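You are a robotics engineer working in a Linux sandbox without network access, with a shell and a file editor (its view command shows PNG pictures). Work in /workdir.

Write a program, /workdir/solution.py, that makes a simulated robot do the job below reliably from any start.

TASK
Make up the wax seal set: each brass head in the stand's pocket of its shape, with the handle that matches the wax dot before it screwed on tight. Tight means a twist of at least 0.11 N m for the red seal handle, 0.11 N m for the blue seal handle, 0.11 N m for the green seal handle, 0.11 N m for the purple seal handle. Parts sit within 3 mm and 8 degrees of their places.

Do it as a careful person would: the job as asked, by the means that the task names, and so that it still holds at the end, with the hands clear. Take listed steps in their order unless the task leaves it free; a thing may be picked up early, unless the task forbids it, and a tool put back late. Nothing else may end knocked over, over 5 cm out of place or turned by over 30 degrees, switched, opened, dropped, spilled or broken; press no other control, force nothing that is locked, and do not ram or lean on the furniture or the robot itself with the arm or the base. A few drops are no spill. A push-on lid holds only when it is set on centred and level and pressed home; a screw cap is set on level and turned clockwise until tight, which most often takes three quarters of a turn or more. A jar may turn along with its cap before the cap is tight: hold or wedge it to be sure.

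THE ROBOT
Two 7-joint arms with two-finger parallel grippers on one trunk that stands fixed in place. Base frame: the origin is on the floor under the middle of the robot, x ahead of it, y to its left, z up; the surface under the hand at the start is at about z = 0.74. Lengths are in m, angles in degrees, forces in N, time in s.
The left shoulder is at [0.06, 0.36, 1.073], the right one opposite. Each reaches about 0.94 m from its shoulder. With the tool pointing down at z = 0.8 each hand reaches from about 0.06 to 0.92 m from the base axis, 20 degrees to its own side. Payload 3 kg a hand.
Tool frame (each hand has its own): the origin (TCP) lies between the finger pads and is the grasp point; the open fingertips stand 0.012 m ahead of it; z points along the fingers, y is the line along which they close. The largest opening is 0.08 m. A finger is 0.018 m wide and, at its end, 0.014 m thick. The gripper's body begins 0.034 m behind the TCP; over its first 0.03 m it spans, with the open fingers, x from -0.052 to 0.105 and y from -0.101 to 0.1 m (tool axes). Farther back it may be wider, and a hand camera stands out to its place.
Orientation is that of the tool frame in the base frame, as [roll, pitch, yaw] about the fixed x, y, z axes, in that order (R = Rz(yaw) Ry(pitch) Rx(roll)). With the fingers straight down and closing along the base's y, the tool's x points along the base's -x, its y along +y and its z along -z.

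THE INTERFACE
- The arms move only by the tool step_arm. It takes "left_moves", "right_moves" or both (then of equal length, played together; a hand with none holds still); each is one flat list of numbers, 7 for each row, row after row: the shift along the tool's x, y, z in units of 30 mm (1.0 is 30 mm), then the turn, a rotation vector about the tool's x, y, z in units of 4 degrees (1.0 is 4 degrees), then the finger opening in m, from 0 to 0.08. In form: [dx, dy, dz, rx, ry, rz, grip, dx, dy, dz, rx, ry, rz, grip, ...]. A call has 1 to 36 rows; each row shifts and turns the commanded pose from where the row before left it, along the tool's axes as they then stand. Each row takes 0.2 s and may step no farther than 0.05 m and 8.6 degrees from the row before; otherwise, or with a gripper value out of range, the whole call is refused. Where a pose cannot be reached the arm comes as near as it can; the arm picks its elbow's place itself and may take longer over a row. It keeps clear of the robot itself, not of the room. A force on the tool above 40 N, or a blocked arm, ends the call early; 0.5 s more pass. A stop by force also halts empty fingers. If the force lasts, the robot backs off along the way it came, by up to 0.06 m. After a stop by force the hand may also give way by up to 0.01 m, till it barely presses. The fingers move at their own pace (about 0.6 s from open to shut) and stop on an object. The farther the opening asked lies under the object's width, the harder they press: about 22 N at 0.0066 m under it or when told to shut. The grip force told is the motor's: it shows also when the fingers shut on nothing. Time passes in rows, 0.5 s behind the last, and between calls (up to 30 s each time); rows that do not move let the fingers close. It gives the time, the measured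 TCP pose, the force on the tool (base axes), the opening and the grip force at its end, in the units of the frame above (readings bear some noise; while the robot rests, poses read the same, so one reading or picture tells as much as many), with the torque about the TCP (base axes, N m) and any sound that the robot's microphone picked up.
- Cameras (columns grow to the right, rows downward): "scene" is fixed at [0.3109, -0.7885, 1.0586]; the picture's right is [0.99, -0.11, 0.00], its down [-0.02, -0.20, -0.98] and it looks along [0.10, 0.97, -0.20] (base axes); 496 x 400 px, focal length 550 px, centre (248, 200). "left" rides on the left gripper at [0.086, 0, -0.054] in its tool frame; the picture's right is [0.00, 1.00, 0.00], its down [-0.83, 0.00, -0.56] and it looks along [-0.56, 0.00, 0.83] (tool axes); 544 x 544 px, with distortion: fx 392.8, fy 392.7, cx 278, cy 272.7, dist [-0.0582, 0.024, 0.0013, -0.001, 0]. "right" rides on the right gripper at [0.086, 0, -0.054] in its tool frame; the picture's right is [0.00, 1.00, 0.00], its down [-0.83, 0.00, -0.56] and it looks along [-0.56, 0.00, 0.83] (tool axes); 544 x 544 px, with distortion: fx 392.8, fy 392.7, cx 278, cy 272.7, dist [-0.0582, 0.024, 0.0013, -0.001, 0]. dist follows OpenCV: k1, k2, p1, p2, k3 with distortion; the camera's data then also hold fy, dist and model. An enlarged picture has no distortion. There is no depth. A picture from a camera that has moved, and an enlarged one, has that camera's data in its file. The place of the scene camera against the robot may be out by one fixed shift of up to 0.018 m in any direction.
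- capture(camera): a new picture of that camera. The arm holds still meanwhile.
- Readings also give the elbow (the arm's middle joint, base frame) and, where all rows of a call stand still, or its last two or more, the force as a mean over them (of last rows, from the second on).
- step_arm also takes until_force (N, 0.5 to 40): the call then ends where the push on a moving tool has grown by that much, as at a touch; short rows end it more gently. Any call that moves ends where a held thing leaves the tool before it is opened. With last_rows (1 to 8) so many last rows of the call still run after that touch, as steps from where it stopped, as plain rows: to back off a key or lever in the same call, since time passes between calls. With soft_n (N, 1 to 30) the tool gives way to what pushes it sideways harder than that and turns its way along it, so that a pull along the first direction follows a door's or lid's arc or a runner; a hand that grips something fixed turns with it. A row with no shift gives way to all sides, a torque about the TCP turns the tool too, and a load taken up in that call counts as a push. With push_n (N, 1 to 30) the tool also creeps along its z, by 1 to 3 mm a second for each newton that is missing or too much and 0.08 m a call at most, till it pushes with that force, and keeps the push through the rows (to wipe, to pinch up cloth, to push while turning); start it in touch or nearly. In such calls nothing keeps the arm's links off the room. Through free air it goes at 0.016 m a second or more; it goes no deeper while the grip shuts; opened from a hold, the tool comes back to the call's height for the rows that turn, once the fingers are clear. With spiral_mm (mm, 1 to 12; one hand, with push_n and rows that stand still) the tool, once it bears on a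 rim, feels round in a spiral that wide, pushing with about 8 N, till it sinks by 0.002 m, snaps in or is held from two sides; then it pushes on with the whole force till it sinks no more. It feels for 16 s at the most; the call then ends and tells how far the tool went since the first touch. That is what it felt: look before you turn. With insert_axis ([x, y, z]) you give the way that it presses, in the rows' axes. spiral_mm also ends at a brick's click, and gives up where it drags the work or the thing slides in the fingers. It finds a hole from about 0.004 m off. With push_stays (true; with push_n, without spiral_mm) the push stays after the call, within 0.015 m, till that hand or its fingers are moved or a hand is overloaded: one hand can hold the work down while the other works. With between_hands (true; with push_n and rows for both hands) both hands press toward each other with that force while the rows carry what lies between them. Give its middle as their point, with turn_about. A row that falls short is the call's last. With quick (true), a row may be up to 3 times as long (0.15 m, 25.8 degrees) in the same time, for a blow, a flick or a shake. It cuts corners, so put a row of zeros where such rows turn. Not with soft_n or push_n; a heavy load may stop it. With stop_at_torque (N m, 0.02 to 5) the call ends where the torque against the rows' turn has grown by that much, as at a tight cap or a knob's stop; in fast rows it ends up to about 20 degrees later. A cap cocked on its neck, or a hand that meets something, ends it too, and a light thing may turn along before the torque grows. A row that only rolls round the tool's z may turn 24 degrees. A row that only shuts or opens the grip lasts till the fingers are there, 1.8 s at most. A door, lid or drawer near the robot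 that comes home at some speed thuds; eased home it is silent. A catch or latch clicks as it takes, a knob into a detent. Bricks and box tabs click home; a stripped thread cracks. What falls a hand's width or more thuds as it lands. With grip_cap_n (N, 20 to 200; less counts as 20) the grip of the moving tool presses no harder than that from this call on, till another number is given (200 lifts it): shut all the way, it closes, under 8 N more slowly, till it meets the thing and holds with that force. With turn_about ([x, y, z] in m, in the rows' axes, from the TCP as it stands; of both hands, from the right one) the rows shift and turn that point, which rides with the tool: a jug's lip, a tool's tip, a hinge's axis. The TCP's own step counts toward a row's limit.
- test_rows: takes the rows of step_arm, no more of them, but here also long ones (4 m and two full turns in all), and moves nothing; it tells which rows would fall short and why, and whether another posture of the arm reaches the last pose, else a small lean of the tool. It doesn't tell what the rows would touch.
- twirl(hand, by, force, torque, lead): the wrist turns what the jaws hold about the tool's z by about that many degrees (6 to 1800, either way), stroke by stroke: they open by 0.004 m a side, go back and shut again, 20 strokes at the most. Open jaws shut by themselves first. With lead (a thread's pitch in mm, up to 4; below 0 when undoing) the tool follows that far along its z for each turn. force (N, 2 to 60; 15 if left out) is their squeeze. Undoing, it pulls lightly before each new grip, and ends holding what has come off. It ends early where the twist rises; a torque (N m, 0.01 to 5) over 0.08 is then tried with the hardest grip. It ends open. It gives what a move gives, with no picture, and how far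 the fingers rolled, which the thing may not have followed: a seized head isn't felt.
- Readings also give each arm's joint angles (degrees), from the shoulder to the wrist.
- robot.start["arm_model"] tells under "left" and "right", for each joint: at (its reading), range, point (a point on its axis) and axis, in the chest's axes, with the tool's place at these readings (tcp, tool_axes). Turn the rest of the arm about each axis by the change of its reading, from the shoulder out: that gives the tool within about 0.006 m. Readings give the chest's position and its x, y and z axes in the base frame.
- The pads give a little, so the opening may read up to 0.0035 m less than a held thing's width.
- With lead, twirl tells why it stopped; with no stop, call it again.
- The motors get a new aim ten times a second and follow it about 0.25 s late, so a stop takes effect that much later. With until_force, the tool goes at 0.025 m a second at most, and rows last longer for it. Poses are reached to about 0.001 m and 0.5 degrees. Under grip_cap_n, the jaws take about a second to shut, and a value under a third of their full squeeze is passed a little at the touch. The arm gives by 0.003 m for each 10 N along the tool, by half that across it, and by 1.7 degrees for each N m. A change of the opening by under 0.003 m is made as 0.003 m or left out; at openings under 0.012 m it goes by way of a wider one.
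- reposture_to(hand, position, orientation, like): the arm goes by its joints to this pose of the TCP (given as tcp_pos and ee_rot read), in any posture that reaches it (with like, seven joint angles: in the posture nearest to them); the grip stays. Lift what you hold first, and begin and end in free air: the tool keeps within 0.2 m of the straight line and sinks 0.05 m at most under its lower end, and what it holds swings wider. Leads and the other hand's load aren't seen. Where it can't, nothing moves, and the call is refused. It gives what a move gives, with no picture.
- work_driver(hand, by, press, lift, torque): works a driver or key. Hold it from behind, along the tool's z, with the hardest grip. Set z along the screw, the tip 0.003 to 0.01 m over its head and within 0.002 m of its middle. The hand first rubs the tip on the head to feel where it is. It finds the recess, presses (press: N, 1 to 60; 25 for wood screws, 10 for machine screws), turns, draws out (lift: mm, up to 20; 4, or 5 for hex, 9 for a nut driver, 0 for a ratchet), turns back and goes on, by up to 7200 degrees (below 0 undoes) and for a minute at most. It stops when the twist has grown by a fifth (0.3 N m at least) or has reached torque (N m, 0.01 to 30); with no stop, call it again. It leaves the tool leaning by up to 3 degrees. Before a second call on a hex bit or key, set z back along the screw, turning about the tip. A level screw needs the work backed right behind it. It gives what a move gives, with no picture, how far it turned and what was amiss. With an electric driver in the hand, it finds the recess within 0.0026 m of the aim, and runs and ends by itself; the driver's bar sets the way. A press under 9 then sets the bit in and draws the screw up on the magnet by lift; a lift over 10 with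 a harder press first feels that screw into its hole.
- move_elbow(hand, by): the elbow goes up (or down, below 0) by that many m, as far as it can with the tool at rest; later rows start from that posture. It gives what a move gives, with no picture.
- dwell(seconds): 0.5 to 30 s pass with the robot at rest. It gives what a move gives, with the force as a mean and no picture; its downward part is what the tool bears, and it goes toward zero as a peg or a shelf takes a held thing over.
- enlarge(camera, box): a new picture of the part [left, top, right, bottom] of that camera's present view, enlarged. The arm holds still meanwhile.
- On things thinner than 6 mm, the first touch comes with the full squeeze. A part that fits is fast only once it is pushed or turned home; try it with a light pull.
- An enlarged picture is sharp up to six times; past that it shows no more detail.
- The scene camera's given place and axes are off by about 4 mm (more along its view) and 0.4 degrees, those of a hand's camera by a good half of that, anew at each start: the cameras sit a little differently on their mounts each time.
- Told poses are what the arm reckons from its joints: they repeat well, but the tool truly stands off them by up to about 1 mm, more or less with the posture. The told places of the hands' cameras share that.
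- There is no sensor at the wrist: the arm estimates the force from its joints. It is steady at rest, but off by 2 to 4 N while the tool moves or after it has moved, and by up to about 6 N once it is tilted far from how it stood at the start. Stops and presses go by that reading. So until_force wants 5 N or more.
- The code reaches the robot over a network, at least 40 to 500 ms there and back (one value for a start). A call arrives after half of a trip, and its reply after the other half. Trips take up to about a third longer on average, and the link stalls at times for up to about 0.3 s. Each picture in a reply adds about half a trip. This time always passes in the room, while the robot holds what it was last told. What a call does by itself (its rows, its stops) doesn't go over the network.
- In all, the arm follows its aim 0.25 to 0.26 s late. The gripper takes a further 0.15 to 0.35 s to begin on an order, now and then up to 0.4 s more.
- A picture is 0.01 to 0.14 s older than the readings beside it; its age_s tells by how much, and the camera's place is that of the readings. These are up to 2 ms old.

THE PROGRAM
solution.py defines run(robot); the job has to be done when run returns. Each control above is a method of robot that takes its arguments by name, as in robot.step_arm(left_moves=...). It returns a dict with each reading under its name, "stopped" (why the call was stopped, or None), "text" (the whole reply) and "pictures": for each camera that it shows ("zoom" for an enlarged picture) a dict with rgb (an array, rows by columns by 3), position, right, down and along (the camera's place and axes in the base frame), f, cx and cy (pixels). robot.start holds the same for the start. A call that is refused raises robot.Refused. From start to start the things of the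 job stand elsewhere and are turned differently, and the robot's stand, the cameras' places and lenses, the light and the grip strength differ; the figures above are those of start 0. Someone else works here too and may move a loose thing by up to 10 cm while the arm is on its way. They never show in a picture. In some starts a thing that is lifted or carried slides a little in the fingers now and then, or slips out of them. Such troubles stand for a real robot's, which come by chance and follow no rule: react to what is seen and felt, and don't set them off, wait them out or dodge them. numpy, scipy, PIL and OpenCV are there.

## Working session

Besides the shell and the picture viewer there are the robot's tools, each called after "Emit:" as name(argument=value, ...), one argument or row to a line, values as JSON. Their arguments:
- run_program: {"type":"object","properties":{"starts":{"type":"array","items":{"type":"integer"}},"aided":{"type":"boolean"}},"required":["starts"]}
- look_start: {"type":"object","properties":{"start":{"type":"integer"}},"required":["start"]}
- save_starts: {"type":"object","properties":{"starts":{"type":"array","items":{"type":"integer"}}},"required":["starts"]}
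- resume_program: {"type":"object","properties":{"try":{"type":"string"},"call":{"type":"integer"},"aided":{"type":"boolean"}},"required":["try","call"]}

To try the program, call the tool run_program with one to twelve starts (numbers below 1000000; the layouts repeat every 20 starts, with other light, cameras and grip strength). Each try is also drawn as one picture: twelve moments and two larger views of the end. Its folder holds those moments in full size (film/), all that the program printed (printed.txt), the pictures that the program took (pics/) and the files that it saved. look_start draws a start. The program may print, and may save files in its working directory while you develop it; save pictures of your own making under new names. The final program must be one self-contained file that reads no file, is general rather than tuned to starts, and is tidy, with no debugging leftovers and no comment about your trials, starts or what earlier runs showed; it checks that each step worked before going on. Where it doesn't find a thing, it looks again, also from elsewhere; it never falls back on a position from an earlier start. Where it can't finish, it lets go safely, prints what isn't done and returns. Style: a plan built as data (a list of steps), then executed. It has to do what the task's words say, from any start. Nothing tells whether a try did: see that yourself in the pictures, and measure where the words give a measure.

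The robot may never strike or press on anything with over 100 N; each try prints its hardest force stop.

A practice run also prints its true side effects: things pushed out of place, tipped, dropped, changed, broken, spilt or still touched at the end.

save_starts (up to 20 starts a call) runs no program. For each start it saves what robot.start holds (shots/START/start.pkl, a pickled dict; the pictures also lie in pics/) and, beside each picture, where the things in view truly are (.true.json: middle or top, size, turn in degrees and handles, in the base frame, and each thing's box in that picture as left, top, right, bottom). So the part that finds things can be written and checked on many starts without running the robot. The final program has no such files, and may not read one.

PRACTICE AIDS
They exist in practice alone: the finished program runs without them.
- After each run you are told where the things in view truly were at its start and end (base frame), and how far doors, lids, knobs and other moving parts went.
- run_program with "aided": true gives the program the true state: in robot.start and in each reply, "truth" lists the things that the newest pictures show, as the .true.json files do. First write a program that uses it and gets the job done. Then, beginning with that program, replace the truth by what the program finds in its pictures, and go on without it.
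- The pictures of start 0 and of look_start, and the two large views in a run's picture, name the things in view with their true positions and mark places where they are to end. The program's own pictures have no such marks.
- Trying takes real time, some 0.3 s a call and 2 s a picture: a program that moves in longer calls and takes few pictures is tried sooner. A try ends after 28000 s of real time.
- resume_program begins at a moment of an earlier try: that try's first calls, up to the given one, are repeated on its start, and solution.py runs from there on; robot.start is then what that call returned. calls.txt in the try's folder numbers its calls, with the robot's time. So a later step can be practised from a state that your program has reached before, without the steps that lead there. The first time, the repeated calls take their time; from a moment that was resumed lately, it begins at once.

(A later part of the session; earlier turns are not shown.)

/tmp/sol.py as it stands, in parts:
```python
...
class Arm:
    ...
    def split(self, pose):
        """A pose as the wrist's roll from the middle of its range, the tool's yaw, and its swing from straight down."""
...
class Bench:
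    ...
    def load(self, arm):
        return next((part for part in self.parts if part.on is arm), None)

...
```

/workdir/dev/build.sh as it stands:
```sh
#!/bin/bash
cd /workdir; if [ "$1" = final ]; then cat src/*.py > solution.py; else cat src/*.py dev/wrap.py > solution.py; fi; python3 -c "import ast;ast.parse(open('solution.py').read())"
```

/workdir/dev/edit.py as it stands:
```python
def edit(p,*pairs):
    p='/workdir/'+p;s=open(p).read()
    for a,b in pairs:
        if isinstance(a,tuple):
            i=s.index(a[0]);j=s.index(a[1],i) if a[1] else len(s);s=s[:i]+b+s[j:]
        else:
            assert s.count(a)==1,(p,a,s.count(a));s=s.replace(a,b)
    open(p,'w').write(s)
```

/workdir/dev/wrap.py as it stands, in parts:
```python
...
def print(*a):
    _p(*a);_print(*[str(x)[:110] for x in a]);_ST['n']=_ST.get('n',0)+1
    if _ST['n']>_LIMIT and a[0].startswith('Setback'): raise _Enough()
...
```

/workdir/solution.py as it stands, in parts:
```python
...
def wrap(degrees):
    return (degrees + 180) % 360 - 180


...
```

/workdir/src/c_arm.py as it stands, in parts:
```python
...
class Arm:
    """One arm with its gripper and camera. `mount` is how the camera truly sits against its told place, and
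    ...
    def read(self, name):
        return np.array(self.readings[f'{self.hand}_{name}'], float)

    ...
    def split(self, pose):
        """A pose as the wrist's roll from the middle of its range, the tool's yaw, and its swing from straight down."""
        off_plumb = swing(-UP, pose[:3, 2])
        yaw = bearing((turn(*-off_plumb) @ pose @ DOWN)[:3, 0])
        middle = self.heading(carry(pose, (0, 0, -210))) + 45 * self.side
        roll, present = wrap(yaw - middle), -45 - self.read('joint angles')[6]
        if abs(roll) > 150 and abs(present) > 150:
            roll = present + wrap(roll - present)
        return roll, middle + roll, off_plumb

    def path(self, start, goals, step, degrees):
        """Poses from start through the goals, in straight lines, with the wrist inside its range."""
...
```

```bash
cd /workdir; cat src/f_moves.py; cat dev/wrap.py
```

```text
# ---------------------------------------------------------------- choosing how to move a part

# A grasp's pose is the tool's in the part's frame; a move's seat is the part's pose at the end in the support's frame.
Grasp = namedtuple('Grasp', 'pose opening cost')
Move = namedtuple('Move', 'part arm grasp support seat cost')
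APPROACH, HOVER, LONGEST_STRETCH, MOST_TURNS = 50, 40, 790, 9


def strain(arm, pose):
    """How awkward a pose is for an arm (infinite: out of its range)."""
    stretch, roll = arm.stretch(pose), abs(arm.split(pose)[0])
    if stretch > LONGEST_STRETCH or roll > 145:
        return np.inf
    backwards = max(-pose[:3, 2] @ unit((pose[:3, 3] - arm.shoulder) * [1, 1, 0]), 0)
    return (max(stretch - 680, 0) / 40) ** 2 + (roll / 100) ** 2 + 8 * backwards ** 2 + 6 * abs(pose[2, 1])


def grasps_along(part, higher=0):
    height, opening = part.hold.along
    return [Grasp(shift(z=height + higher) @ turn(z=spin) @ DOWN, opening, 0.) for spin in range(0, 360, 15)]


def tilt_in_hand(grasp, lean):
    return tilt(DOWN @ turn(y=lean) @ inv(grasp))


class Planner:
    """Finds the next move of a part: to its place if a hand can do that in one go, else upright on the mat, else
    out of its corner to where it can be stood up. A head that already has its handle is taken by that."""

    def __init__(self, bench, part):
        self.riders = [handle for handle in bench.handles.values() if handle.home is part and handle.at_home]
        for handle in self.riders:
            handle.note(handle.pose)
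        self.bench, self.part, self.cloud, self.verdicts = bench, part, bench.cloud(part), {}

    def choose(self):
        pose, along = self.part.pose, grasps_along(self.part)
        for handle in self.riders:
            along = [grasp._replace(pose=handle.local @ grasp.pose) for grasp in grasps_along(handle)]
        along = [grasp for grasp in along if tilt(pose) < 50 and self.fits(pose @ grasp.pose, grasp.opening)]
        move = self.first(self.moves_home(along)) or self.first(self.moves_aside(along + self.grasps_to_stand(pose)))
        if move is None:
            moves = self.moves_aside(self.grasps_across(pose, self.part.hold.across, (0, -20, 20, -45, 45, 90)))
            move = self.first(filter(self.leads_on, moves)) or self.first(moves)
        return move

    def fits(self, pose, opening):
        """Whether the hand can get to this pose and away again without touching anything."""
        way = [pose @ shift(z=-back) for back in (0, 12, 25, APPROACH)] + [shift(z=up) @ pose for up in (15, HOVER)]
        return self.bench.is_clear(way, opening, 1.5, self.cloud)

    def works(self, arm, pose, opening):
        key = arm, pose.round(1).tobytes()
        if key not in self.verdicts:
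            self.verdicts[key] = self.fits(pose, opening)
            if self.verdicts[key]:
                self.bench.make_way(arm)
                self.verdicts[key] = arm.reaches(pose @ shift(z=-APPROACH), pose, shift(z=HOVER) @ pose)
        return self.verdicts[key]

    def first(self, moves):
        for move in moves:
            poses = [self.part.pose] * (self.part.on is not move.arm) + [move.support.pose @ move.seat]
            if all(self.works(move.arm, pose @ move.grasp.pose, move.grasp.opening) for pose in poses):
                return move
        return None

    def ranked(self, moves):
        """The cheapest first. After setbacks the order is shuffled a little, so that they are not simply repeated."""
        bench = self.bench
        return sorted((move for move in moves if move.cost < np.inf), key=lambda move: (
            move.cost + 0.5 * bench.is_parked(move.arm) + min(bench.retries, 2) * bench.chance.random()))

    def standing_lean(self, grasp):
        """The lean of the tool from which the part, let go, will stand; None if there is none."""
        axis = inv(grasp)[:3, 2]
        lean = np.clip(np.degrees(np.arctan2(axis[0], -axis[2])), *self.part.hold.leans)
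        return lean if tilt_in_hand(grasp, lean) < self.part.hold.slack and grasp[2, 3] > self.part.hold.across[0] - 9 else None

    def grasps_across(self, pose, heights, skews, suits=lambda grasp: True):
        """The grasps that fit round the part at this pose with the fingers closing level, each as deep as it can be."""
        grasps = []
        for height, flip, skew, lean in product(heights, (0, 180), skews, range(-30, 51, 10)):
            for lift in range(0, 9, 2):
                take = tool_pose(carry(pose, (0, 0, height)) + lift * UP, bearing(pose[:3, 2]) + flip + skew, lean)
                skin = carry(inv(take) @ pose, self.part.solid.skin)
                opening = 2 * abs(skin[abs(skin[:, 0]) < 13, 1]).max() + 8
                if opening <= 80 and suits(inv(pose) @ take) and self.fits(take, opening):
                    grasps.append(Grasp(inv(pose) @ take, opening, heights.index(height) + lift / 4 + abs(skew) / 5))
                    break
        return grasps

    def grasps_to_stand(self, pose):
        return self.grasps_across(pose, self.part.hold.across[:1], (0,), lambda grasp: self.standing_lean(grasp) is not None)

    def leads_on(self, move):
        pose = move.support.pose @ move.seat
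        return any(strain(arm, pose @ grasp.pose) < 3 for grasp in self.grasps_to_stand(pose) for arm in self.bench.arms)

    def moves_home(self, grasps):
        part, moves = self.part, []
        for arm, grasp in product(self.bench.arms, grasps):
            take = part.pose @ grasp.pose
            for spin in range(0, 360, 360 // (part.symmetry or 24)) if strain(arm, take) < np.inf else ():
                seat = part.seat @ turn(z=spin)
                put = part.home.pose @ seat @ grasp.pose
                view = 1.5 * (put[:3, 0] @ self.bench.stand.pose[:3, 0]) ** 2
                turning = abs(arm.split(put)[1] - arm.split(take)[1]) / 200
                moves.append(Move(part, arm, grasp, part.home, seat, strain(arm, take) + strain(arm, put) + view + turning))
        return self.ranked(moves)

    @cached_property
    def spots(self):
        """Free places on the mat with their costs. The best have room round them, are well back from the table's
        edge, lie near the part and are in reach of both hands."""
        own = np.stack(np.meshgrid(*[np.arange(45 - half, half - 44, 24) for half in MAT_SIZE / 2]), -1).reshape(-1, 2)
        points = carry(self.bench.mat.pose, layer(own, 0))
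        room = cKDTree(self.cloud[:, :2]).query(points[:, :2])[0]
        stretch = np.max([norm((points - arm.shoulder)[:, :2], axis=1) for arm in self.bench.arms], axis=0)
        costs = (np.maximum(75 - room, 0) / 15 + np.maximum(own[:, 1] + 15, 0) / 15
                 + norm(points - self.part.middle, axis=1) / 300 + np.clip(stretch - 720, 0, 100) / 40)
        spots = []
        for i in np.argsort(costs):
            if room[i] > self.part.radius + 6 and len(spots) < 14 and all(norm(points[i] - spot) > 60 for spot, _ in spots):
                spots.append((points[i], costs[i]))
        return spots

    def moves_aside(self, grasps):
        """Moves that put the part on the mat: upright where the grasp allows it, else lying flat."""
        part, mat, moves = self.part, self.bench.mat, []
        for arm in [part.on] if part.on in self.bench.arms else self.bench.arms:
            options = []
            for grasp in grasps:
                lean = self.standing_lean(grasp.pose)
                if lean is None:
                    lean = min(range(-30, 51, 10), key=lambda lean: abs(tilt_in_hand(grasp.pose, lean) - 88))
                left = min(tilt_in_hand(grasp.pose, lean) / part.hold.slack, 1)
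                taking = 0 if part.on is arm else grasp.cost + strain(arm, part.pose @ grasp.pose)
                options.append((taking + 6 * left ** 2 + (lean / 60) ** 2, lean, grasp))
            options = sorted((option for option in options if option[0] < np.inf), key=lambda option: option[0])[:4]
            for (cost, lean, grasp), (spot, extra), yaw in product(options, self.spots, range(0, 360, 20)):
                put = tool_pose(spot, yaw, lean, carry(inv(grasp.pose), part.solid.bounds.mean(0)))
                put = shift(z=MAT - carry(put @ inv(grasp.pose), part.solid.points)[:, 2].min()) @ put
                put = shift(z=np.clip(1.5 - self.bench.headroom(put, grasp.opening), 0, 4)) @ put
                moves.append(Move(part, arm, grasp, mat, inv(mat.pose) @ put @ inv(grasp.pose), cost + extra + strain(arm, put)))
        return self.ranked(moves)


# ---------------------------------------------------------------- handling the parts

def let_go(arm, opening):
    arm.set_grip(min(opening, 80))
    arm.go(arm.pose @ shift(z=-15), step=4)
    arm.go(arm.pose @ shift(z=15 - APPROACH), step=15)
    arm.set_grip(80)


def reach_round(arm, part, grasp, tolerance):
    arm.set_grip(grasp.opening)
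    take = part.pose @ grasp.pose
    if not arm.ease(take, -take[:3, 2], tolerance):
        raise Setback(f'the fingers met something on their way to the {part.name}')


def pick(bench, move):
    """Takes a last look at the part, grips it and lifts it."""
    part, arm, grasp = move.part, move.arm, move.grasp
    bench.travel(arm, part.pose @ grasp.pose @ shift(z=-APPROACH))
    bench.check(part, [arm.look(part.middle, part.radius + 15)])
    reach_round(arm, part, grasp, 0.6)
    arm.set_grip(0)
    part.put(part.pose, arm).tight = False
    if not 3 < arm.opening < grasp.opening - 4:
        raise Setback(f'the fingers did not close on the {part.name}')
    arm.go(shift(z=part.hold.lift) @ arm.pose, step=7)


def set_down(bench, move, true_up=False):
    """Puts the part on the mat. With true_up, it is first measured in the fingers so that it lands square."""
    part, arm, seat = move.part, move.arm, bench.mat.pose @ move.seat
    goal = seat @ move.grasp.pose
    bench.travel(arm, shift(z=part.hold.lift) @ goal)
    if true_up:
        bench.check_load(arm, part, [arm.look(), arm.look(part.middle, part.radius + 25)])
        if bench.is_clear([seat @ inv(part.local)], move.grasp.opening, 0, bench.cloud(part)):
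            goal = seat @ inv(part.local)
    if arm.feel(shift(z=10) @ goal, step=5):
        arm.feel(goal, step=2)
    part.lose()
    let_go(arm, move.grasp.opening + 8)


def line_up(bench, move):
    """With the part held over its place, measures both. Returns the tool's pose with the part seated."""
    part, arm, support = move.part, move.arm, move.support
    views = [arm.look(), arm.look((part.middle + (support.pose @ move.seat)[:3, 3]) / 2, part.radius + 25)]
    bench.check_load(arm, part, views)
    bench.check_stand(views)
    if support is not bench.stand:
        bench.check(support, views)
    goal = support.pose @ move.seat @ inv(part.local)
    if not bench.is_clear([goal], move.grasp.opening, 0, bench.cloud(part)):
        raise Setback(f'the {part.name} has turned in the fingers')
    return goal


def lower(bench, move, aside):
    """Lowers the part into its place, aiming aside along the tool's x. Returns how far short of it the part stopped."""
    arm, goal, up = move.arm, line_up(bench, move) @ shift(x=aside), move.support.pose[:3, 2]
    clear = 2 + (POCKET_DEPTH if move.support is bench.stand else 1.5)
    if arm.ease(shift(*up * clear) @ goal, up, 0.3, move.part.local[:3, 3]):
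        arm.feel(shift(*up * ((goal - arm.pose)[:3, 3] @ up - 0.2)) @ arm.pose, step=2, force=7)
    return (arm.pose - goal)[:3, 3] @ up


def set_in_place(bench, move):
    """Carries the part over its place and lowers it. A head that meets the rim of its pocket is lifted for a new
    try; a handle is not, as its thread takes hold at the first touch."""
    part, arm, support = move.part, move.arm, move.support
    bench.travel(arm, support.pose @ shift(z=HOVER) @ move.seat @ inv(part.local))
    for aside in 0, 0, 0.8, -0.8:
        short = lower(bench, move, aside)
        if support is not bench.stand or short < POCKET_DEPTH / 2:
            break
        arm.go(*[shift(z=HOVER - short) @ arm.pose] * 3, step=8)
    else:
        raise Setback(f'the {part.name} would not go into its pocket')
    part.note(shift(*-short * support.pose[:3, 2]) @ part.pose)
    let_go(arm, move.grasp.opening)
    if support is bench.stand:
        views = [arm.look(), arm.look(part.middle, part.radius + 15)]
        bench.check_stand(views)
        bench.check(part, views)
    else:
        thread_left(bench, arm, part)


def bring_home(bench, part):
    """Makes one move that brings the part to its place, or nearer to getting there."""
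    bench.search([part, part.home])
    if part.at_home:
        return
    move = Planner(bench, part).choose()
    if move is None:
        part.lose()
        raise Setback(f'no hand can get at the {part.name}')
    pick(bench, move)
    if move.support is bench.mat:
        set_down(bench, move, true_up=not part.symmetry and tilt(move.seat) < 10)
    else:
        set_in_place(bench, move)


def thread_left(bench, arm, handle):
    """Looks at a handle on its head from where the hand is. Returns the gap between the two."""
    views = [arm.look(), arm.look(handle.middle - 10 * UP, handle.radius + 25)]
    bench.check_stand(views)
    bench.measure(handle.home, views)
    pose, share = fit(handle.solid, views, handle.pose, (0.3, 0.3, 4, 0.5, 0.5, 0.1), bench.known(handle), slide=7)
    if share < 0.65:
        bench.doubt(handle)
    handle.note(pose)
    if not (handle.at_home and handle.home.at_home):
        raise Setback(f'the {handle.name} or its head has come out of place')
    return handle.local[2, 3] - COLLAR_TOP


def tighten(bench, handle):
    """Turns a handle until the twist is reached straight from a fresh grip. The pocket holds the head still."""
    bench.search([handle, handle.home])
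    handle.note(handle.pose)
    arm = bench.nearest_arm(handle.middle)
    grasp = min(grasps_along(handle, higher=8), key=lambda grasp: (
        (arm.split(handle.pose @ grasp.pose)[0] / 100) ** 2 + ((handle.pose @ grasp.pose)[:3, 0] @ bench.stand.pose[:3, 0]) ** 2))
    bench.travel(arm, handle.pose @ grasp.pose @ shift(z=-APPROACH))
    gap = max(thread_left(bench, arm, handle), 0)
    reach_round(arm, handle, grasp, 0.4)
    start, turns, firm = handle.pose, 0, False
    while turns < MOST_TURNS and not firm:
        if turns and not arm.feel(handle.pose @ grasp.pose):
            raise Setback(f'the fingers caught on the {handle.name}')
        rolled, reached = arm.twirl(2)
        turns, firm = turns + max(rolled, 0.5), reached and rolled < 0.25
        handle.put(start @ shift(z=-min(PITCH * turns, gap)), handle.home)
    let_go(arm, arm.grip)
    bench.travel(arm, handle.pose @ grasp.pose @ shift(z=-APPROACH))
    gap = thread_left(bench, arm, handle)
    handle.tight = firm and gap < 2 * PITCH
    if not handle.tight:
        raise Setback(f'the {handle.name} is not tight yet, {gap:.1f} mm of thread are left')


def recover(bench):
    """Puts down whatever a hand still holds, and takes the hands out of the way of the things."""
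    for arm in bench.arms:
        part = bench.load(arm)
        if part is not None and arm.opening > 3:
            with suppress(Setback):
                arm.go(shift(z=20) @ arm.pose, step=5)
                planner = Planner(bench, part)
                move = planner.first(planner.moves_aside([Grasp(inv(part.local), arm.opening + 8, 0.)]))
                if move is not None:
                    set_down(bench, move)
            if part.on is arm and arm.opening > 3:
                with suppress(Setback):
                    arm.feel(shift(z=TABLE - carry(part.pose, part.solid.points)[:, 2].min()) @ arm.pose, step=5)
        if part is not None:
            part.lose()
        if not bench.is_parked(arm):
            arm.set_grip(min(max(arm.grip, arm.opening + 12 * (arm.grip == 0)), 80))
            arm.move(arm.pose @ shift(z=-APPROACH * (arm.pose[2, 3] < 900)), step=8)
        if arm.cramped:
            arm.move(arm.within_reach(raised(arm.pose, SAFE_HEIGHT)))
            if arm.pose[2, 3] > SAFE_HEIGHT - 60:
                arm.unwind()

# ---- development harness
import pickle as _pk, time as _tm, traceback as _tb
np.set_printoptions(precision=2,suppress=True,linewidth=200)
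_TR=[];_ST={'R':None,'t':0}
def _p(*a):
    R=_ST['R'];_TR.append('%4d %4.0f '%(len(R.log)-1,_ST['t'])+' '.join(str(x) for x in a))
class Recorder:
    def __init__(s,robot):
        s._r=robot; s.start=robot.start; s.Refused=robot.Refused; s.log=[('start',{},robot.start)]; s.truth={}; s._see(robot.start)
    def _see(s,r):
        for t in r.get('truth') or []: s.truth[t['name'].replace(' seal','')]=t
        _ST['t']=r.get('time_s',_ST['t'])
    def __getattr__(s,n):
        def f(**k):
            try: r=getattr(s._r,n)(**k)
            except s.Refused as e:
                s.log.append((n,k,str(e))); _p('REFUSED',n,str(e)[:200]); raise
            s._see(r); q=dict(r); q['pictures']={c:{a:b for a,b in p.items() if a!='rgb'} for c,p in r['pictures'].items()}; s.log.append((n,k,q))
            if r.get('stopped'): _p('STOP',str(r['stopped'])[:150])
            if n=='twirl': _p('twirl',round(k['by']),'->',r.get('fingers rolled'),r['text'].split('strokes')[-1].replace('\n',' '),r[k['hand']+'_contact_force'],r[k['hand']+'_opening'])
            if n=='test_rows' and 'short' in r['text']: _p('test',r['text'][:140])
            return r
        return f
def _err(t):
    T=_ST['R'].truth.get('wax stand' if t.name=='stand' else t.name)
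    if T is None or t.pose is None: return ''
    sym=max(t.symmetry,1)
    return 'true-err %s yaw %.0f tilt %s'%((t.middle-np.array(T['centre'])*1e3).round(1),wrap((bearing(t.pose[:3,0])-T['yaw'])*sym)/sym if t.kind not in COLOURS else 0,T['tilt'])
_fit=fit;_SH=[0]
def fit(*a,**k):
    r=_fit(*a,**k);_SH[0]=r[1]
    if k.get('calibrate'): _p('calib %.2f'%r[1],to_six(a[1][0].arm.mount),to_six(r[0]))
    return r
_follow=follow
def follow(t,views,others,frame,*a,**k):
    pose,share=_follow(t,views,others,frame,*a,**k);F=shift(*t.middle) if t.name=='stand' else frame
    _p('  follow',t.name,'held' if t.name!='stand' else '','%.2f'%share,to_six(inv(F)@pose@inv(t.pose)@F),_err(Thing(t.name,t.solid,t.kind,t.symmetry).put(pose)));return pose,share
_ck=Bench.measure
def _c(s,t,v):
    P=t.pose;F=shift(*t.middle)
    try: return _ck(s,t,v)
    finally: _p('  check',t.name,'%.2f'%_SH[0],t.pose is not None and to_six(inv(F)@t.pose@inv(P)@F),_err(t),'home' if t.at_home else '')
Bench.measure=_c
_rec=recognise
def recognise(things,views,place,others):
    s,t,p=_rec(things,views,place,others)
    _p('inspect',place.round(),'%.2f'%s,t and (t.name,'tilt %.1f z %.1f'%(tilt(p),p[2,3]),_err(Thing(t.name,t.solid,t.kind,t.symmetry).put(p))));return s,t,p
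_cm=Planner.choose
def _choose(s):
    t0=_tm.process_time();m=_cm(s);p=s.part
    if m is None: return None
    a=m.arm;k=p.pose@m.grasp.pose;u=m.support.pose@m.seat@m.grasp.pose
    _p('MOVE',p.name,a.hand,'->',m.support.name,'take',k[:3,3].round(),'roll %.0f lean %.0f s %.0f'%(a.split(k)[0],180-tilt(k),a.stretch(k)),'put',u[:3,3].round(),'roll %.0f lean %.0f s %.0f'%(a.split(u)[0],180-tilt(u),a.stretch(u)),'rest %.0f g %.1f op %.0f'%(tilt(m.support.pose@m.seat),m.grasp.cost,m.grasp.opening),'cpu %.1f'%(_tm.process_time()-t0));return m
Planner.choose=_choose
_ease=Arm.ease
def _e(s,goal,back,tol,tip=(0,0,0)):
    n=len(_ST['R'].log);r=_ease(s,goal,back,tol,tip);_p('  ease',len(_ST['R'].log)-n,to_six(shift(*np.negative(tip))@inv(goal)@s.pose@shift(*tip)));_ST['goal']=goal;return r
Arm.ease=_e
_lg=let_go
def let_go(arm,o):
    _p('  let go',to_six(inv(_ST['goal'])@arm.pose),'F',arm.read('contact_force'),'op %.1f'%arm.opening);_lg(arm,o)
_tl=thread_left
def thread_left(b,a,h):
    g=_tl(b,a,h);_p('  gap %.2f share %.2f'%(g,_SH[0]),to_six(h.local),'head',to_six(inv(h.home.seat)@h.home.local),_err(h));return g
_print=print
class _Enough(Exception): pass
_LIMIT=9
def print(*a):
    _p(*a);_print(*[str(x)[:110] for x in a]);_ST['n']=_ST.get('n',0)+1
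    if _ST['n']>_LIMIT and a[0].startswith('Setback'): raise _Enough()
_run=run
def run(robot):
    R=_ST['R']=Recorder(robot);_TR.clear()
    try: _run(R)
    except _Enough: pass
    except Exception: _TR.append(_tb.format_exc());raise
    finally:
        _print('t',_ST['t'],'calls',len(R.log))
        if not _ST.get('offline'): _pk.dump(R.log,open('log.pkl','wb'));open('trace.txt','w').write('\n'.join(_TR)+'\n')
```

```bash
cd /workdir; cat runs/026_start53/printed.txt; cat runs/026_start59/printed.txt; ls runs/026_start59; grep -n -i -B6 -A3 "out of reach" runs/026_start59/trace.txt | cut -c1-220 | head -120
```

```text
Setback: the left hand stopped (out of reach).
Setback: the left hand stopped (out of reach).
The seal set is made up.
t 1275.5 calls 483
Setback: the heart head is not where it was.
Setback: the left hand stopped (out of reach).
Setback: the left hand stopped (out of reach).
Setback: the left hand stopped (out of reach).
Setback: the left hand stopped (out of reach).
The seal set is made up.
t 1571.4 calls 547
calls.txt
film
film.png
log.pkl
pics
printed.txt
solution.py
trace.txt
120- 405 1040   gap 4.74 share 0.93 [  0.     0.    26.54   0.     0.   -15.01] head [-0.07 -0.52  0.    0.    0.   -0.74] 
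121- 408 1044   follow stand  0.97 [-0.14 -0.18  0.3  -0.36  0.19  0.02] 
122- 408 1044   check hexagon head 0.92 [ 0.03 -0.15  0.    0.    0.    0.23]  home
123- 408 1044   gap 4.64 share 0.84 [  0.     0.    26.44   0.     0.   -15.01] head [-0.09 -0.67  0.    0.    0.   -0.51] 
124- 415 1056   ease 6 [0.3  0.21 0.14 0.3  0.   0.09]
125- 416 1098 twirl 720 -> 720.0 : 5 [1.0, -1.0, 0.7] 0.041
126: 417 1100 Setback: the left hand stopped (out of reach).
127- 424 1117   follow stand  0.95 [ 0.03 -0.06  0.41 -0.35  0.3  -0.03] 
128- 424 1117   check hexagon head 0.92 [ 0.28 -0.49 -0.    0.    0.   -3.3 ]  home
129- 424 1117   gap 1.90 share 0.89 [  0.    0.   23.7   0.    0.  -15. ] head [ 0.04 -1.22  0.    0.    0.   -3.81] 
130- 431 1128   ease 6 [-0.14 -0.08  0.2  -0.   -0.3  -0.13]
131- 432 1171 twirl 720 -> 720.0 : 5 [2.0, -0.7, 1.6] 0.041
132: 433 1173 Setback: the left hand stopped (out of reach).
133- 439 1183 MOVE blue handle left -> heart head take [ 476. -110.  823.] roll 17 lean 0 s 629 put [506.  96. 858.] roll 2 lean 0 s 519 rest 0 g 0.0 op 38 cpu 0.3
134- 441 1191   check blue handle 0.98 [-0.27 -1.13  0.    0.    0.   -0.44]  
135- 448 1201   ease 6 [-0.32  0.27  0.5   0.1   0.    0.17]
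--
143- 469 1229   gap 6.40 share 0.79 [ -0.    -0.    28.2    0.     0.   -15.13] head [-0.62 -0.5   0.    0.    0.   -0.75] 
144- 472 1233   follow stand  0.91 [ 0.2   0.32  0.14 -0.22  0.38 -0.02] 
145- 472 1233   check heart head 0.96 [-0.03 -0.08  0.    0.    0.    0.01]  home
146- 472 1233   gap 6.91 share 0.82 [  0.    -0.    28.71   0.     0.   -15.11] head [-0.67 -0.56  0.    0.    0.   -0.74] 
147- 479 1244   ease 6 [ 0.12 -0.31 -0.19 -0.1   0.   -0.19]
148- 480 1287 twirl 720 -> 720.0 : 5 [1.8, -0.5, 1.4] 0.041
149: 481 1289 Setback: the left hand stopped (out of reach).
150- 488 1305   follow stand  0.91 [-0.21 -0.05  0.01 -0.35  0.51 -0.07] 
151- 488 1305   check heart head 0.96 [ 0.    0.18  0.    0.    0.   -1.37]  home
152- 488 1305   gap 4.01 share 0.80 [  0.    -0.    25.81   0.     0.   -15.1 ] head [-0.6  -0.39  0.    0.    0.   -2.11] 
153- 498 1320   ease 9 [-0.14  0.14 -0.49 -0.2   0.2   0.09]
154- 499 1363 twirl 720 -> 720.0 : 5 [0.3, 0.4, 0.6] 0.041
155: 500 1365 Setback: the left hand stopped (out of reach).
156- 507 1381   follow stand  0.98 [ 0.   -1.22 -0.03 -0.58  0.31  0.03] 
157- 507 1381   check hexagon head 0.92 [-0.21  0.45 -0.    0.    0.   -0.43]  home
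158- 507 1381   gap -0.77 share 0.93 [  0.     0.    21.03   0.     0.   -14.99] head [-0.04 -0.73  0.    0.    0.   -4.25] 
```

```bash
cd /workdir; cat > /tmp/oor.py <<'E'
import pickle,sys,numpy as np
np.set_printoptions(precision=2,suppress=True,linewidth=200)
L=pickle.load(open(sys.argv[1]+'/log.pkl','rb'))
for i in map(int,sys.argv[2:]):
    n,k,r=L[i]
    h='left'
    print(i,n,{a:(np.array(b).reshape(-1,7).sum(0),len(b)//7) if 'moves' in a else b for a,b in k.items()})
    print('   ',r[h+'_tcp_pos'],r[h+'_ee_rot'],r[h+'_joint angles'],r['stopped'])
    print('   ',[l for l in r['text'].split('\n') if not l.startswith(('left_','right_','chest','time'))])
E
python /tmp/oor.py runs/026_start59 415 416 417 418 419 420 431 432 433; grep -n -B2 "out of reach" runs/026_start53/trace.txt; tail -32 runs/026_start59/trace.txt
```

```text
415 step_arm {'left_moves': (array([-0.  , -0.  ,  0.05,  0.  ,  0.  , -0.  ,  0.04]), 1), 'until_force': 9}
    [0.5595, 0.1117, 0.8643] [-179.7, 0.0, 106.1] [5.7, 21.4, 20.4, 125.4, -12.4, 35.4, -39.0] None
    ["left joints allow a turn about the tool's z of: [200.0, -200.0]"]
416 twirl {'hand': 'left', 'by': 720.0, 'force': 15, 'torque': 0.2, 'lead': 1.25}
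    [0.5595, 0.1133, 0.866] [-179.3, 0.0, -74.0] [-25.3, 31.4, 51.6, 124.1, -38.8, 41.4, -201.4] None
    ['fingers rolled: 720.0', 'strokes: 5']
417 step_arm {'left_moves': (array([ 0.02, -0.04,  0.14, -0.  ,  0.11, 44.95,  0.94]), 23), 'until_force': 9}
    [0.5596, 0.1132, 0.8652] [-179.8, 0.2, -99.8] [-46.4, 74.5, 83.0, 119.6, -79.9, 76.5, -208.7] None
    ['left hand out of reach, approached as far as the arm can: row 4 (row 4: joint 7 at its end (1 is at the shoulder); short by 0.001 m and 5.0 degrees)', "left joints allow a turn about the tool's z of: [0.0, -360.0]"]
418 step_arm {'left_moves': (array([ 0.  ,  0.  ,  0.  , -0.  ,  0.  , -0.  ,  0.04]), 1)}
    [0.5598, 0.1133, 0.8652] [-179.9, 0.2, -99.8] [-46.4, 74.4, 83.0, 119.6, -79.8, 76.5, -208.8] None
    ["left joints allow a turn about the tool's z of: [0.0, -360.0]"]
419 step_arm {'left_moves': (array([-0.  , -0.  , -1.67,  0.  , -0.  , -0.  ,  0.29]), 7)}
    [0.5594, 0.1136, 0.9144] [-179.9, 0.2, -99.8] [-47.7, 78.1, 90.9, 119.1, -79.4, 85.1, -208.7] None
    ["left joints allow a turn about the tool's z of: [0.0, -360.0]"]
420 step_arm {'left_moves': (array([-0.01, -0.  , -2.85,  0.  , -0.  , -0.  ,  0.12]), 3)}
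    [0.5588, 0.1126, 1.0007] [-179.9, 0.1, -99.8] [-46.4, 80.9, 102.5, 115.7, -76.5, 97.1, -208.7] None
    ["left joints allow a turn about the tool's z of: [0.0, -360.0]"]
431 step_arm {'left_moves': (array([ 0.  ,  0.  ,  0.05, -0.  , -0.  , -0.  ,  0.04]), 1), 'until_force': 9}
    [0.5597, 0.1107, 0.8615] [-180.0, 0.3, 103.0] [2.7, 22.1, 23.3, 125.5, -14.6, 34.8, -40.5] None
    ["left joints allow a turn about the tool's z of: [200.0, -210.0]"]
432 twirl {'hand': 'left', 'by': 720.0, 'force': 15, 'torque': 0.2, 'lead': 1.25}
    [0.5595, 0.1133, 0.8639] [-179.8, -0.1, -77.1] [-27.2, 33.4, 53.6, 123.6, -41.0, 42.6, -203.3] None
    ['fingers rolled: 720.0', 'strokes: 5']
433 step_arm {'left_moves': (array([ 0.01, -0.05,  0.14, -0.02,  0.03, 45.01,  0.94]), 23), 'until_force': 9}
    [0.5599, 0.113, 0.863] [-180.0, 0.0, -100.7] [-47.2, 90.6, 89.9, 119.1, -90.5, 90.2, -208.8] None
    ['left hand out of reach, approached as far as the arm can: row 4 (row 4: joint 7 at its end (1 is at the shoulder); short by 0.0 m and 8.0 degrees)', "left joints allow a turn about the tool's z of: [0.0, -320.0]"]
134- 435 1058   ease 6 [-0.1  -0.13 -0.29 -0.2   0.1   0.11]
135- 436 1099 twirl 720 -> 720.0 : 5 [-1.7, 0.2, 1.6] 0.0411
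136: 437 1101 Setback: the left hand stopped (out of reach).
--
140- 454 1126   ease 9 [ 0.2   0.08  0.11 -0.1  -0.1  -0.13]
141- 455 1169 twirl 720 -> 720.0 : 5 [-1.7, 0.0, 1.5] 0.041
142: 456 1171 Setback: the left hand stopped (out of reach).
 481 1289 Setback: the left hand stopped (out of reach).
 488 1305   follow stand  0.91 [-0.21 -0.05  0.01 -0.35  0.51 -0.07] 
 488 1305   check heart head 0.96 [ 0.    0.18  0.    0.    0.   -1.37]  home
 488 1305   gap 4.01 share 0.80 [  0.    -0.    25.81   0.     0.   -15.1 ] head [-0.6  -0.39  0.    0.    0.   -2.11] 
 498 1320   ease 9 [-0.14  0.14 -0.49 -0.2   0.2   0.09]
 499 1363 twirl 720 -> 720.0 : 5 [0.3, 0.4, 0.6] 0.041
 500 1365 Setback: the left hand stopped (out of reach).
 507 1381   follow stand  0.98 [ 0.   -1.22 -0.03 -0.58  0.31  0.03] 
 507 1381   check hexagon head 0.92 [-0.21  0.45 -0.    0.    0.   -0.43]  home
 507 1381   gap -0.77 share 0.93 [  0.     0.    21.03   0.     0.   -14.99] head [-0.04 -0.73  0.    0.    0.   -4.25] 
 514 1392   ease 6 [ 0.28 -0.06 -0.17 -0.1   0.1  -0.11]
 515 1444 STOP the twist at the wrist rose to the torque asked for
 515 1444 twirl 720 -> 672.0 : 6 stopped: the twist at the wrist rose to the torque asked for [0.9, 1.0, 0.4] 0.0413
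 517 1461 STOP the twist at the wrist rose to the torque asked for
 517 1461 twirl 720 -> 9.0 : 2 stopped: the twist at the wrist rose to the torque asked for [1.1, -1.3, 1.0] 0.0416
 517 1461   let go [ 0.59  0.42 -0.67  0.22 -0.18 12.39] F [ 1.1 -1.3  1. ] op 41.6
 524 1470   follow stand  0.95 [ 0.13 -0.22 -0.16 -0.57  0.23  0.02] 
 524 1470   check hexagon head 0.96 [-0.27  0.26 -0.    0.    0.    1.52]  home
 524 1470   gap -2.96 share 0.94 [  0.    -0.    18.84   0.     0.   -15.01] head [-0.22 -0.4   0.    0.    0.   -2.73] 
 527 1474   follow stand  0.95 [-0.07  0.68 -0.03 -0.23  0.54 -0.07] 
 527 1474   check heart head 0.95 [ 0.13  0.05  0.    0.    0.   -0.49]  home
 527 1474   gap 1.82 share 0.80 [  0.    -0.    23.62   0.     0.   -15.09] head [-0.46 -0.38  0.    0.    0.   -2.6 ] 
 534 1485   ease 6 [ 0.04  0.11 -0.08 -0.2  -0.2  -0.02]
 535 1536 STOP the twist at the wrist rose to the torque asked for
 535 1536 twirl 720 -> 679.0 : 6 stopped: the twist at the wrist rose to the torque asked for [2.5, 0.5, 1.8] 0.0406
 537 1554 STOP the twist at the wrist rose to the torque asked for
 537 1554 twirl 720 -> 9.0 : 2 stopped: the twist at the wrist rose to the torque asked for [2.1, 0.1, 2.6] 0.041
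 537 1554   let go [-0.06  0.08  1.72 -0.   -0.   24.88] F [2.1 0.1 2.6] op 41.0
 544 1563   follow stand  0.94 [-0.21  0.27 -0.04 -0.23  0.48  0.  ] 
 544 1563   check heart head 0.93 [0.25 0.16 0.   0.   0.   0.72]  home
 544 1563   gap -0.50 share 0.79 [  0.    0.   21.3   0.    0.  -15.1] head [-0.18 -0.3   0.    0.    0.   -1.87] 
 546 1571 The seal set is made up.
```

```bash
cd /workdir; cat > /tmp/e.py <<'E'
import sys; sys.path.insert(0,'dev')
from edit import edit
edit('src/c_arm.py',("""        roll, present = wrap(yaw - middle), -45 - self.read('joint angles')[6]
        if abs(roll) > 150 and abs(present) > 150:
""","""        roll, present = wrap(yaw - middle), -self.side * (self.read('joint angles')[6] + 45)
        if abs(roll) > 150:
"""))
E
python /tmp/e.py; dev/build.sh; cat > /tmp/chk.py <<'E'
import pickle,glob,sys,numpy as np
sys.path.insert(0,'/workdir')
import solution as S
D={'left':[],'right':[]}
for d in sorted(glob.glob('runs/026*'))+sorted(glob.glob('runs/021*')):
    L=pickle.load(open(d+'/log.pkl','rb'))
    class R: start=L[0][2]
    rd=dict(R.start)
    arms=[S.Arm(R,h,rd) for h in ('left','right')]
    tw={'left':0,'right':0}
    for n,k,r in L[1:]:
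        if n in('step_arm','twirl') and isinstance(r,dict):
            rd.update(r)
            if n=='twirl': tw[k['hand']]+=1
            for a in arms:
                D[a.hand].append((a.split(a.pose)[0],-a.side*(a.read('joint angles')[6]+45)))
    print(d,tw)
for h in D:
    a=np.array(D[h]);print(h,'roll range',a[:,0].min(),a[:,0].max(),'diff pct',np.percentile(a[:,0]-a[:,1],[0,1,10,50,90,99,100]).round())
E
OMP_NUM_THREADS=1 python /tmp/chk.py
```

```text
runs/026_start1200 {'left': 0, 'right': 16}
runs/026_start52 {'left': 8, 'right': 8}
runs/026_start53 {'left': 12, 'right': 4}
runs/026_start54 {'left': 4, 'right': 12}
runs/026_start55 {'left': 16, 'right': 0}
runs/026_start56 {'left': 4, 'right': 12}
runs/026_start57 {'left': 4, 'right': 12}
runs/026_start58 {'left': 12, 'right': 4}
runs/026_start59 {'left': 16, 'right': 0}
runs/026_start60 {'left': 0, 'right': 16}
runs/026_start65 {'left': 4, 'right': 12}
runs/026_start71 {'left': 16, 'right': 0}
runs/021_start40 {'left': 0, 'right': 16}
runs/021_start41 {'left': 0, 'right': 16}
runs/021_start42 {'left': 12, 'right': 4}
runs/021_start43 {'left': 12, 'right': 4}
runs/021_start44 {'left': 16, 'right': 0}
runs/021_start45 {'left': 4, 'right': 12}
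runs/021_start46 {'left': 8, 'right': 8}
runs/021_start47 {'left': 16, 'right': 0}
runs/021_start48 {'left': 4, 'right': 12}
runs/021_start49 {'left': 0, 'right': 16}
runs/021_start50 {'left': 8, 'right': 8}
runs/021_start51 {'left': 0, 'right': 0}
left roll range -209.46486644721352 148.9034017771104 diff pct [-46. -36. -24.  -0.  31.  48. 313.]
right roll range -181.59877950299352 135.55949374333727 diff pct [-41. -37.  -3.   1.  16.  36.  99.]
```

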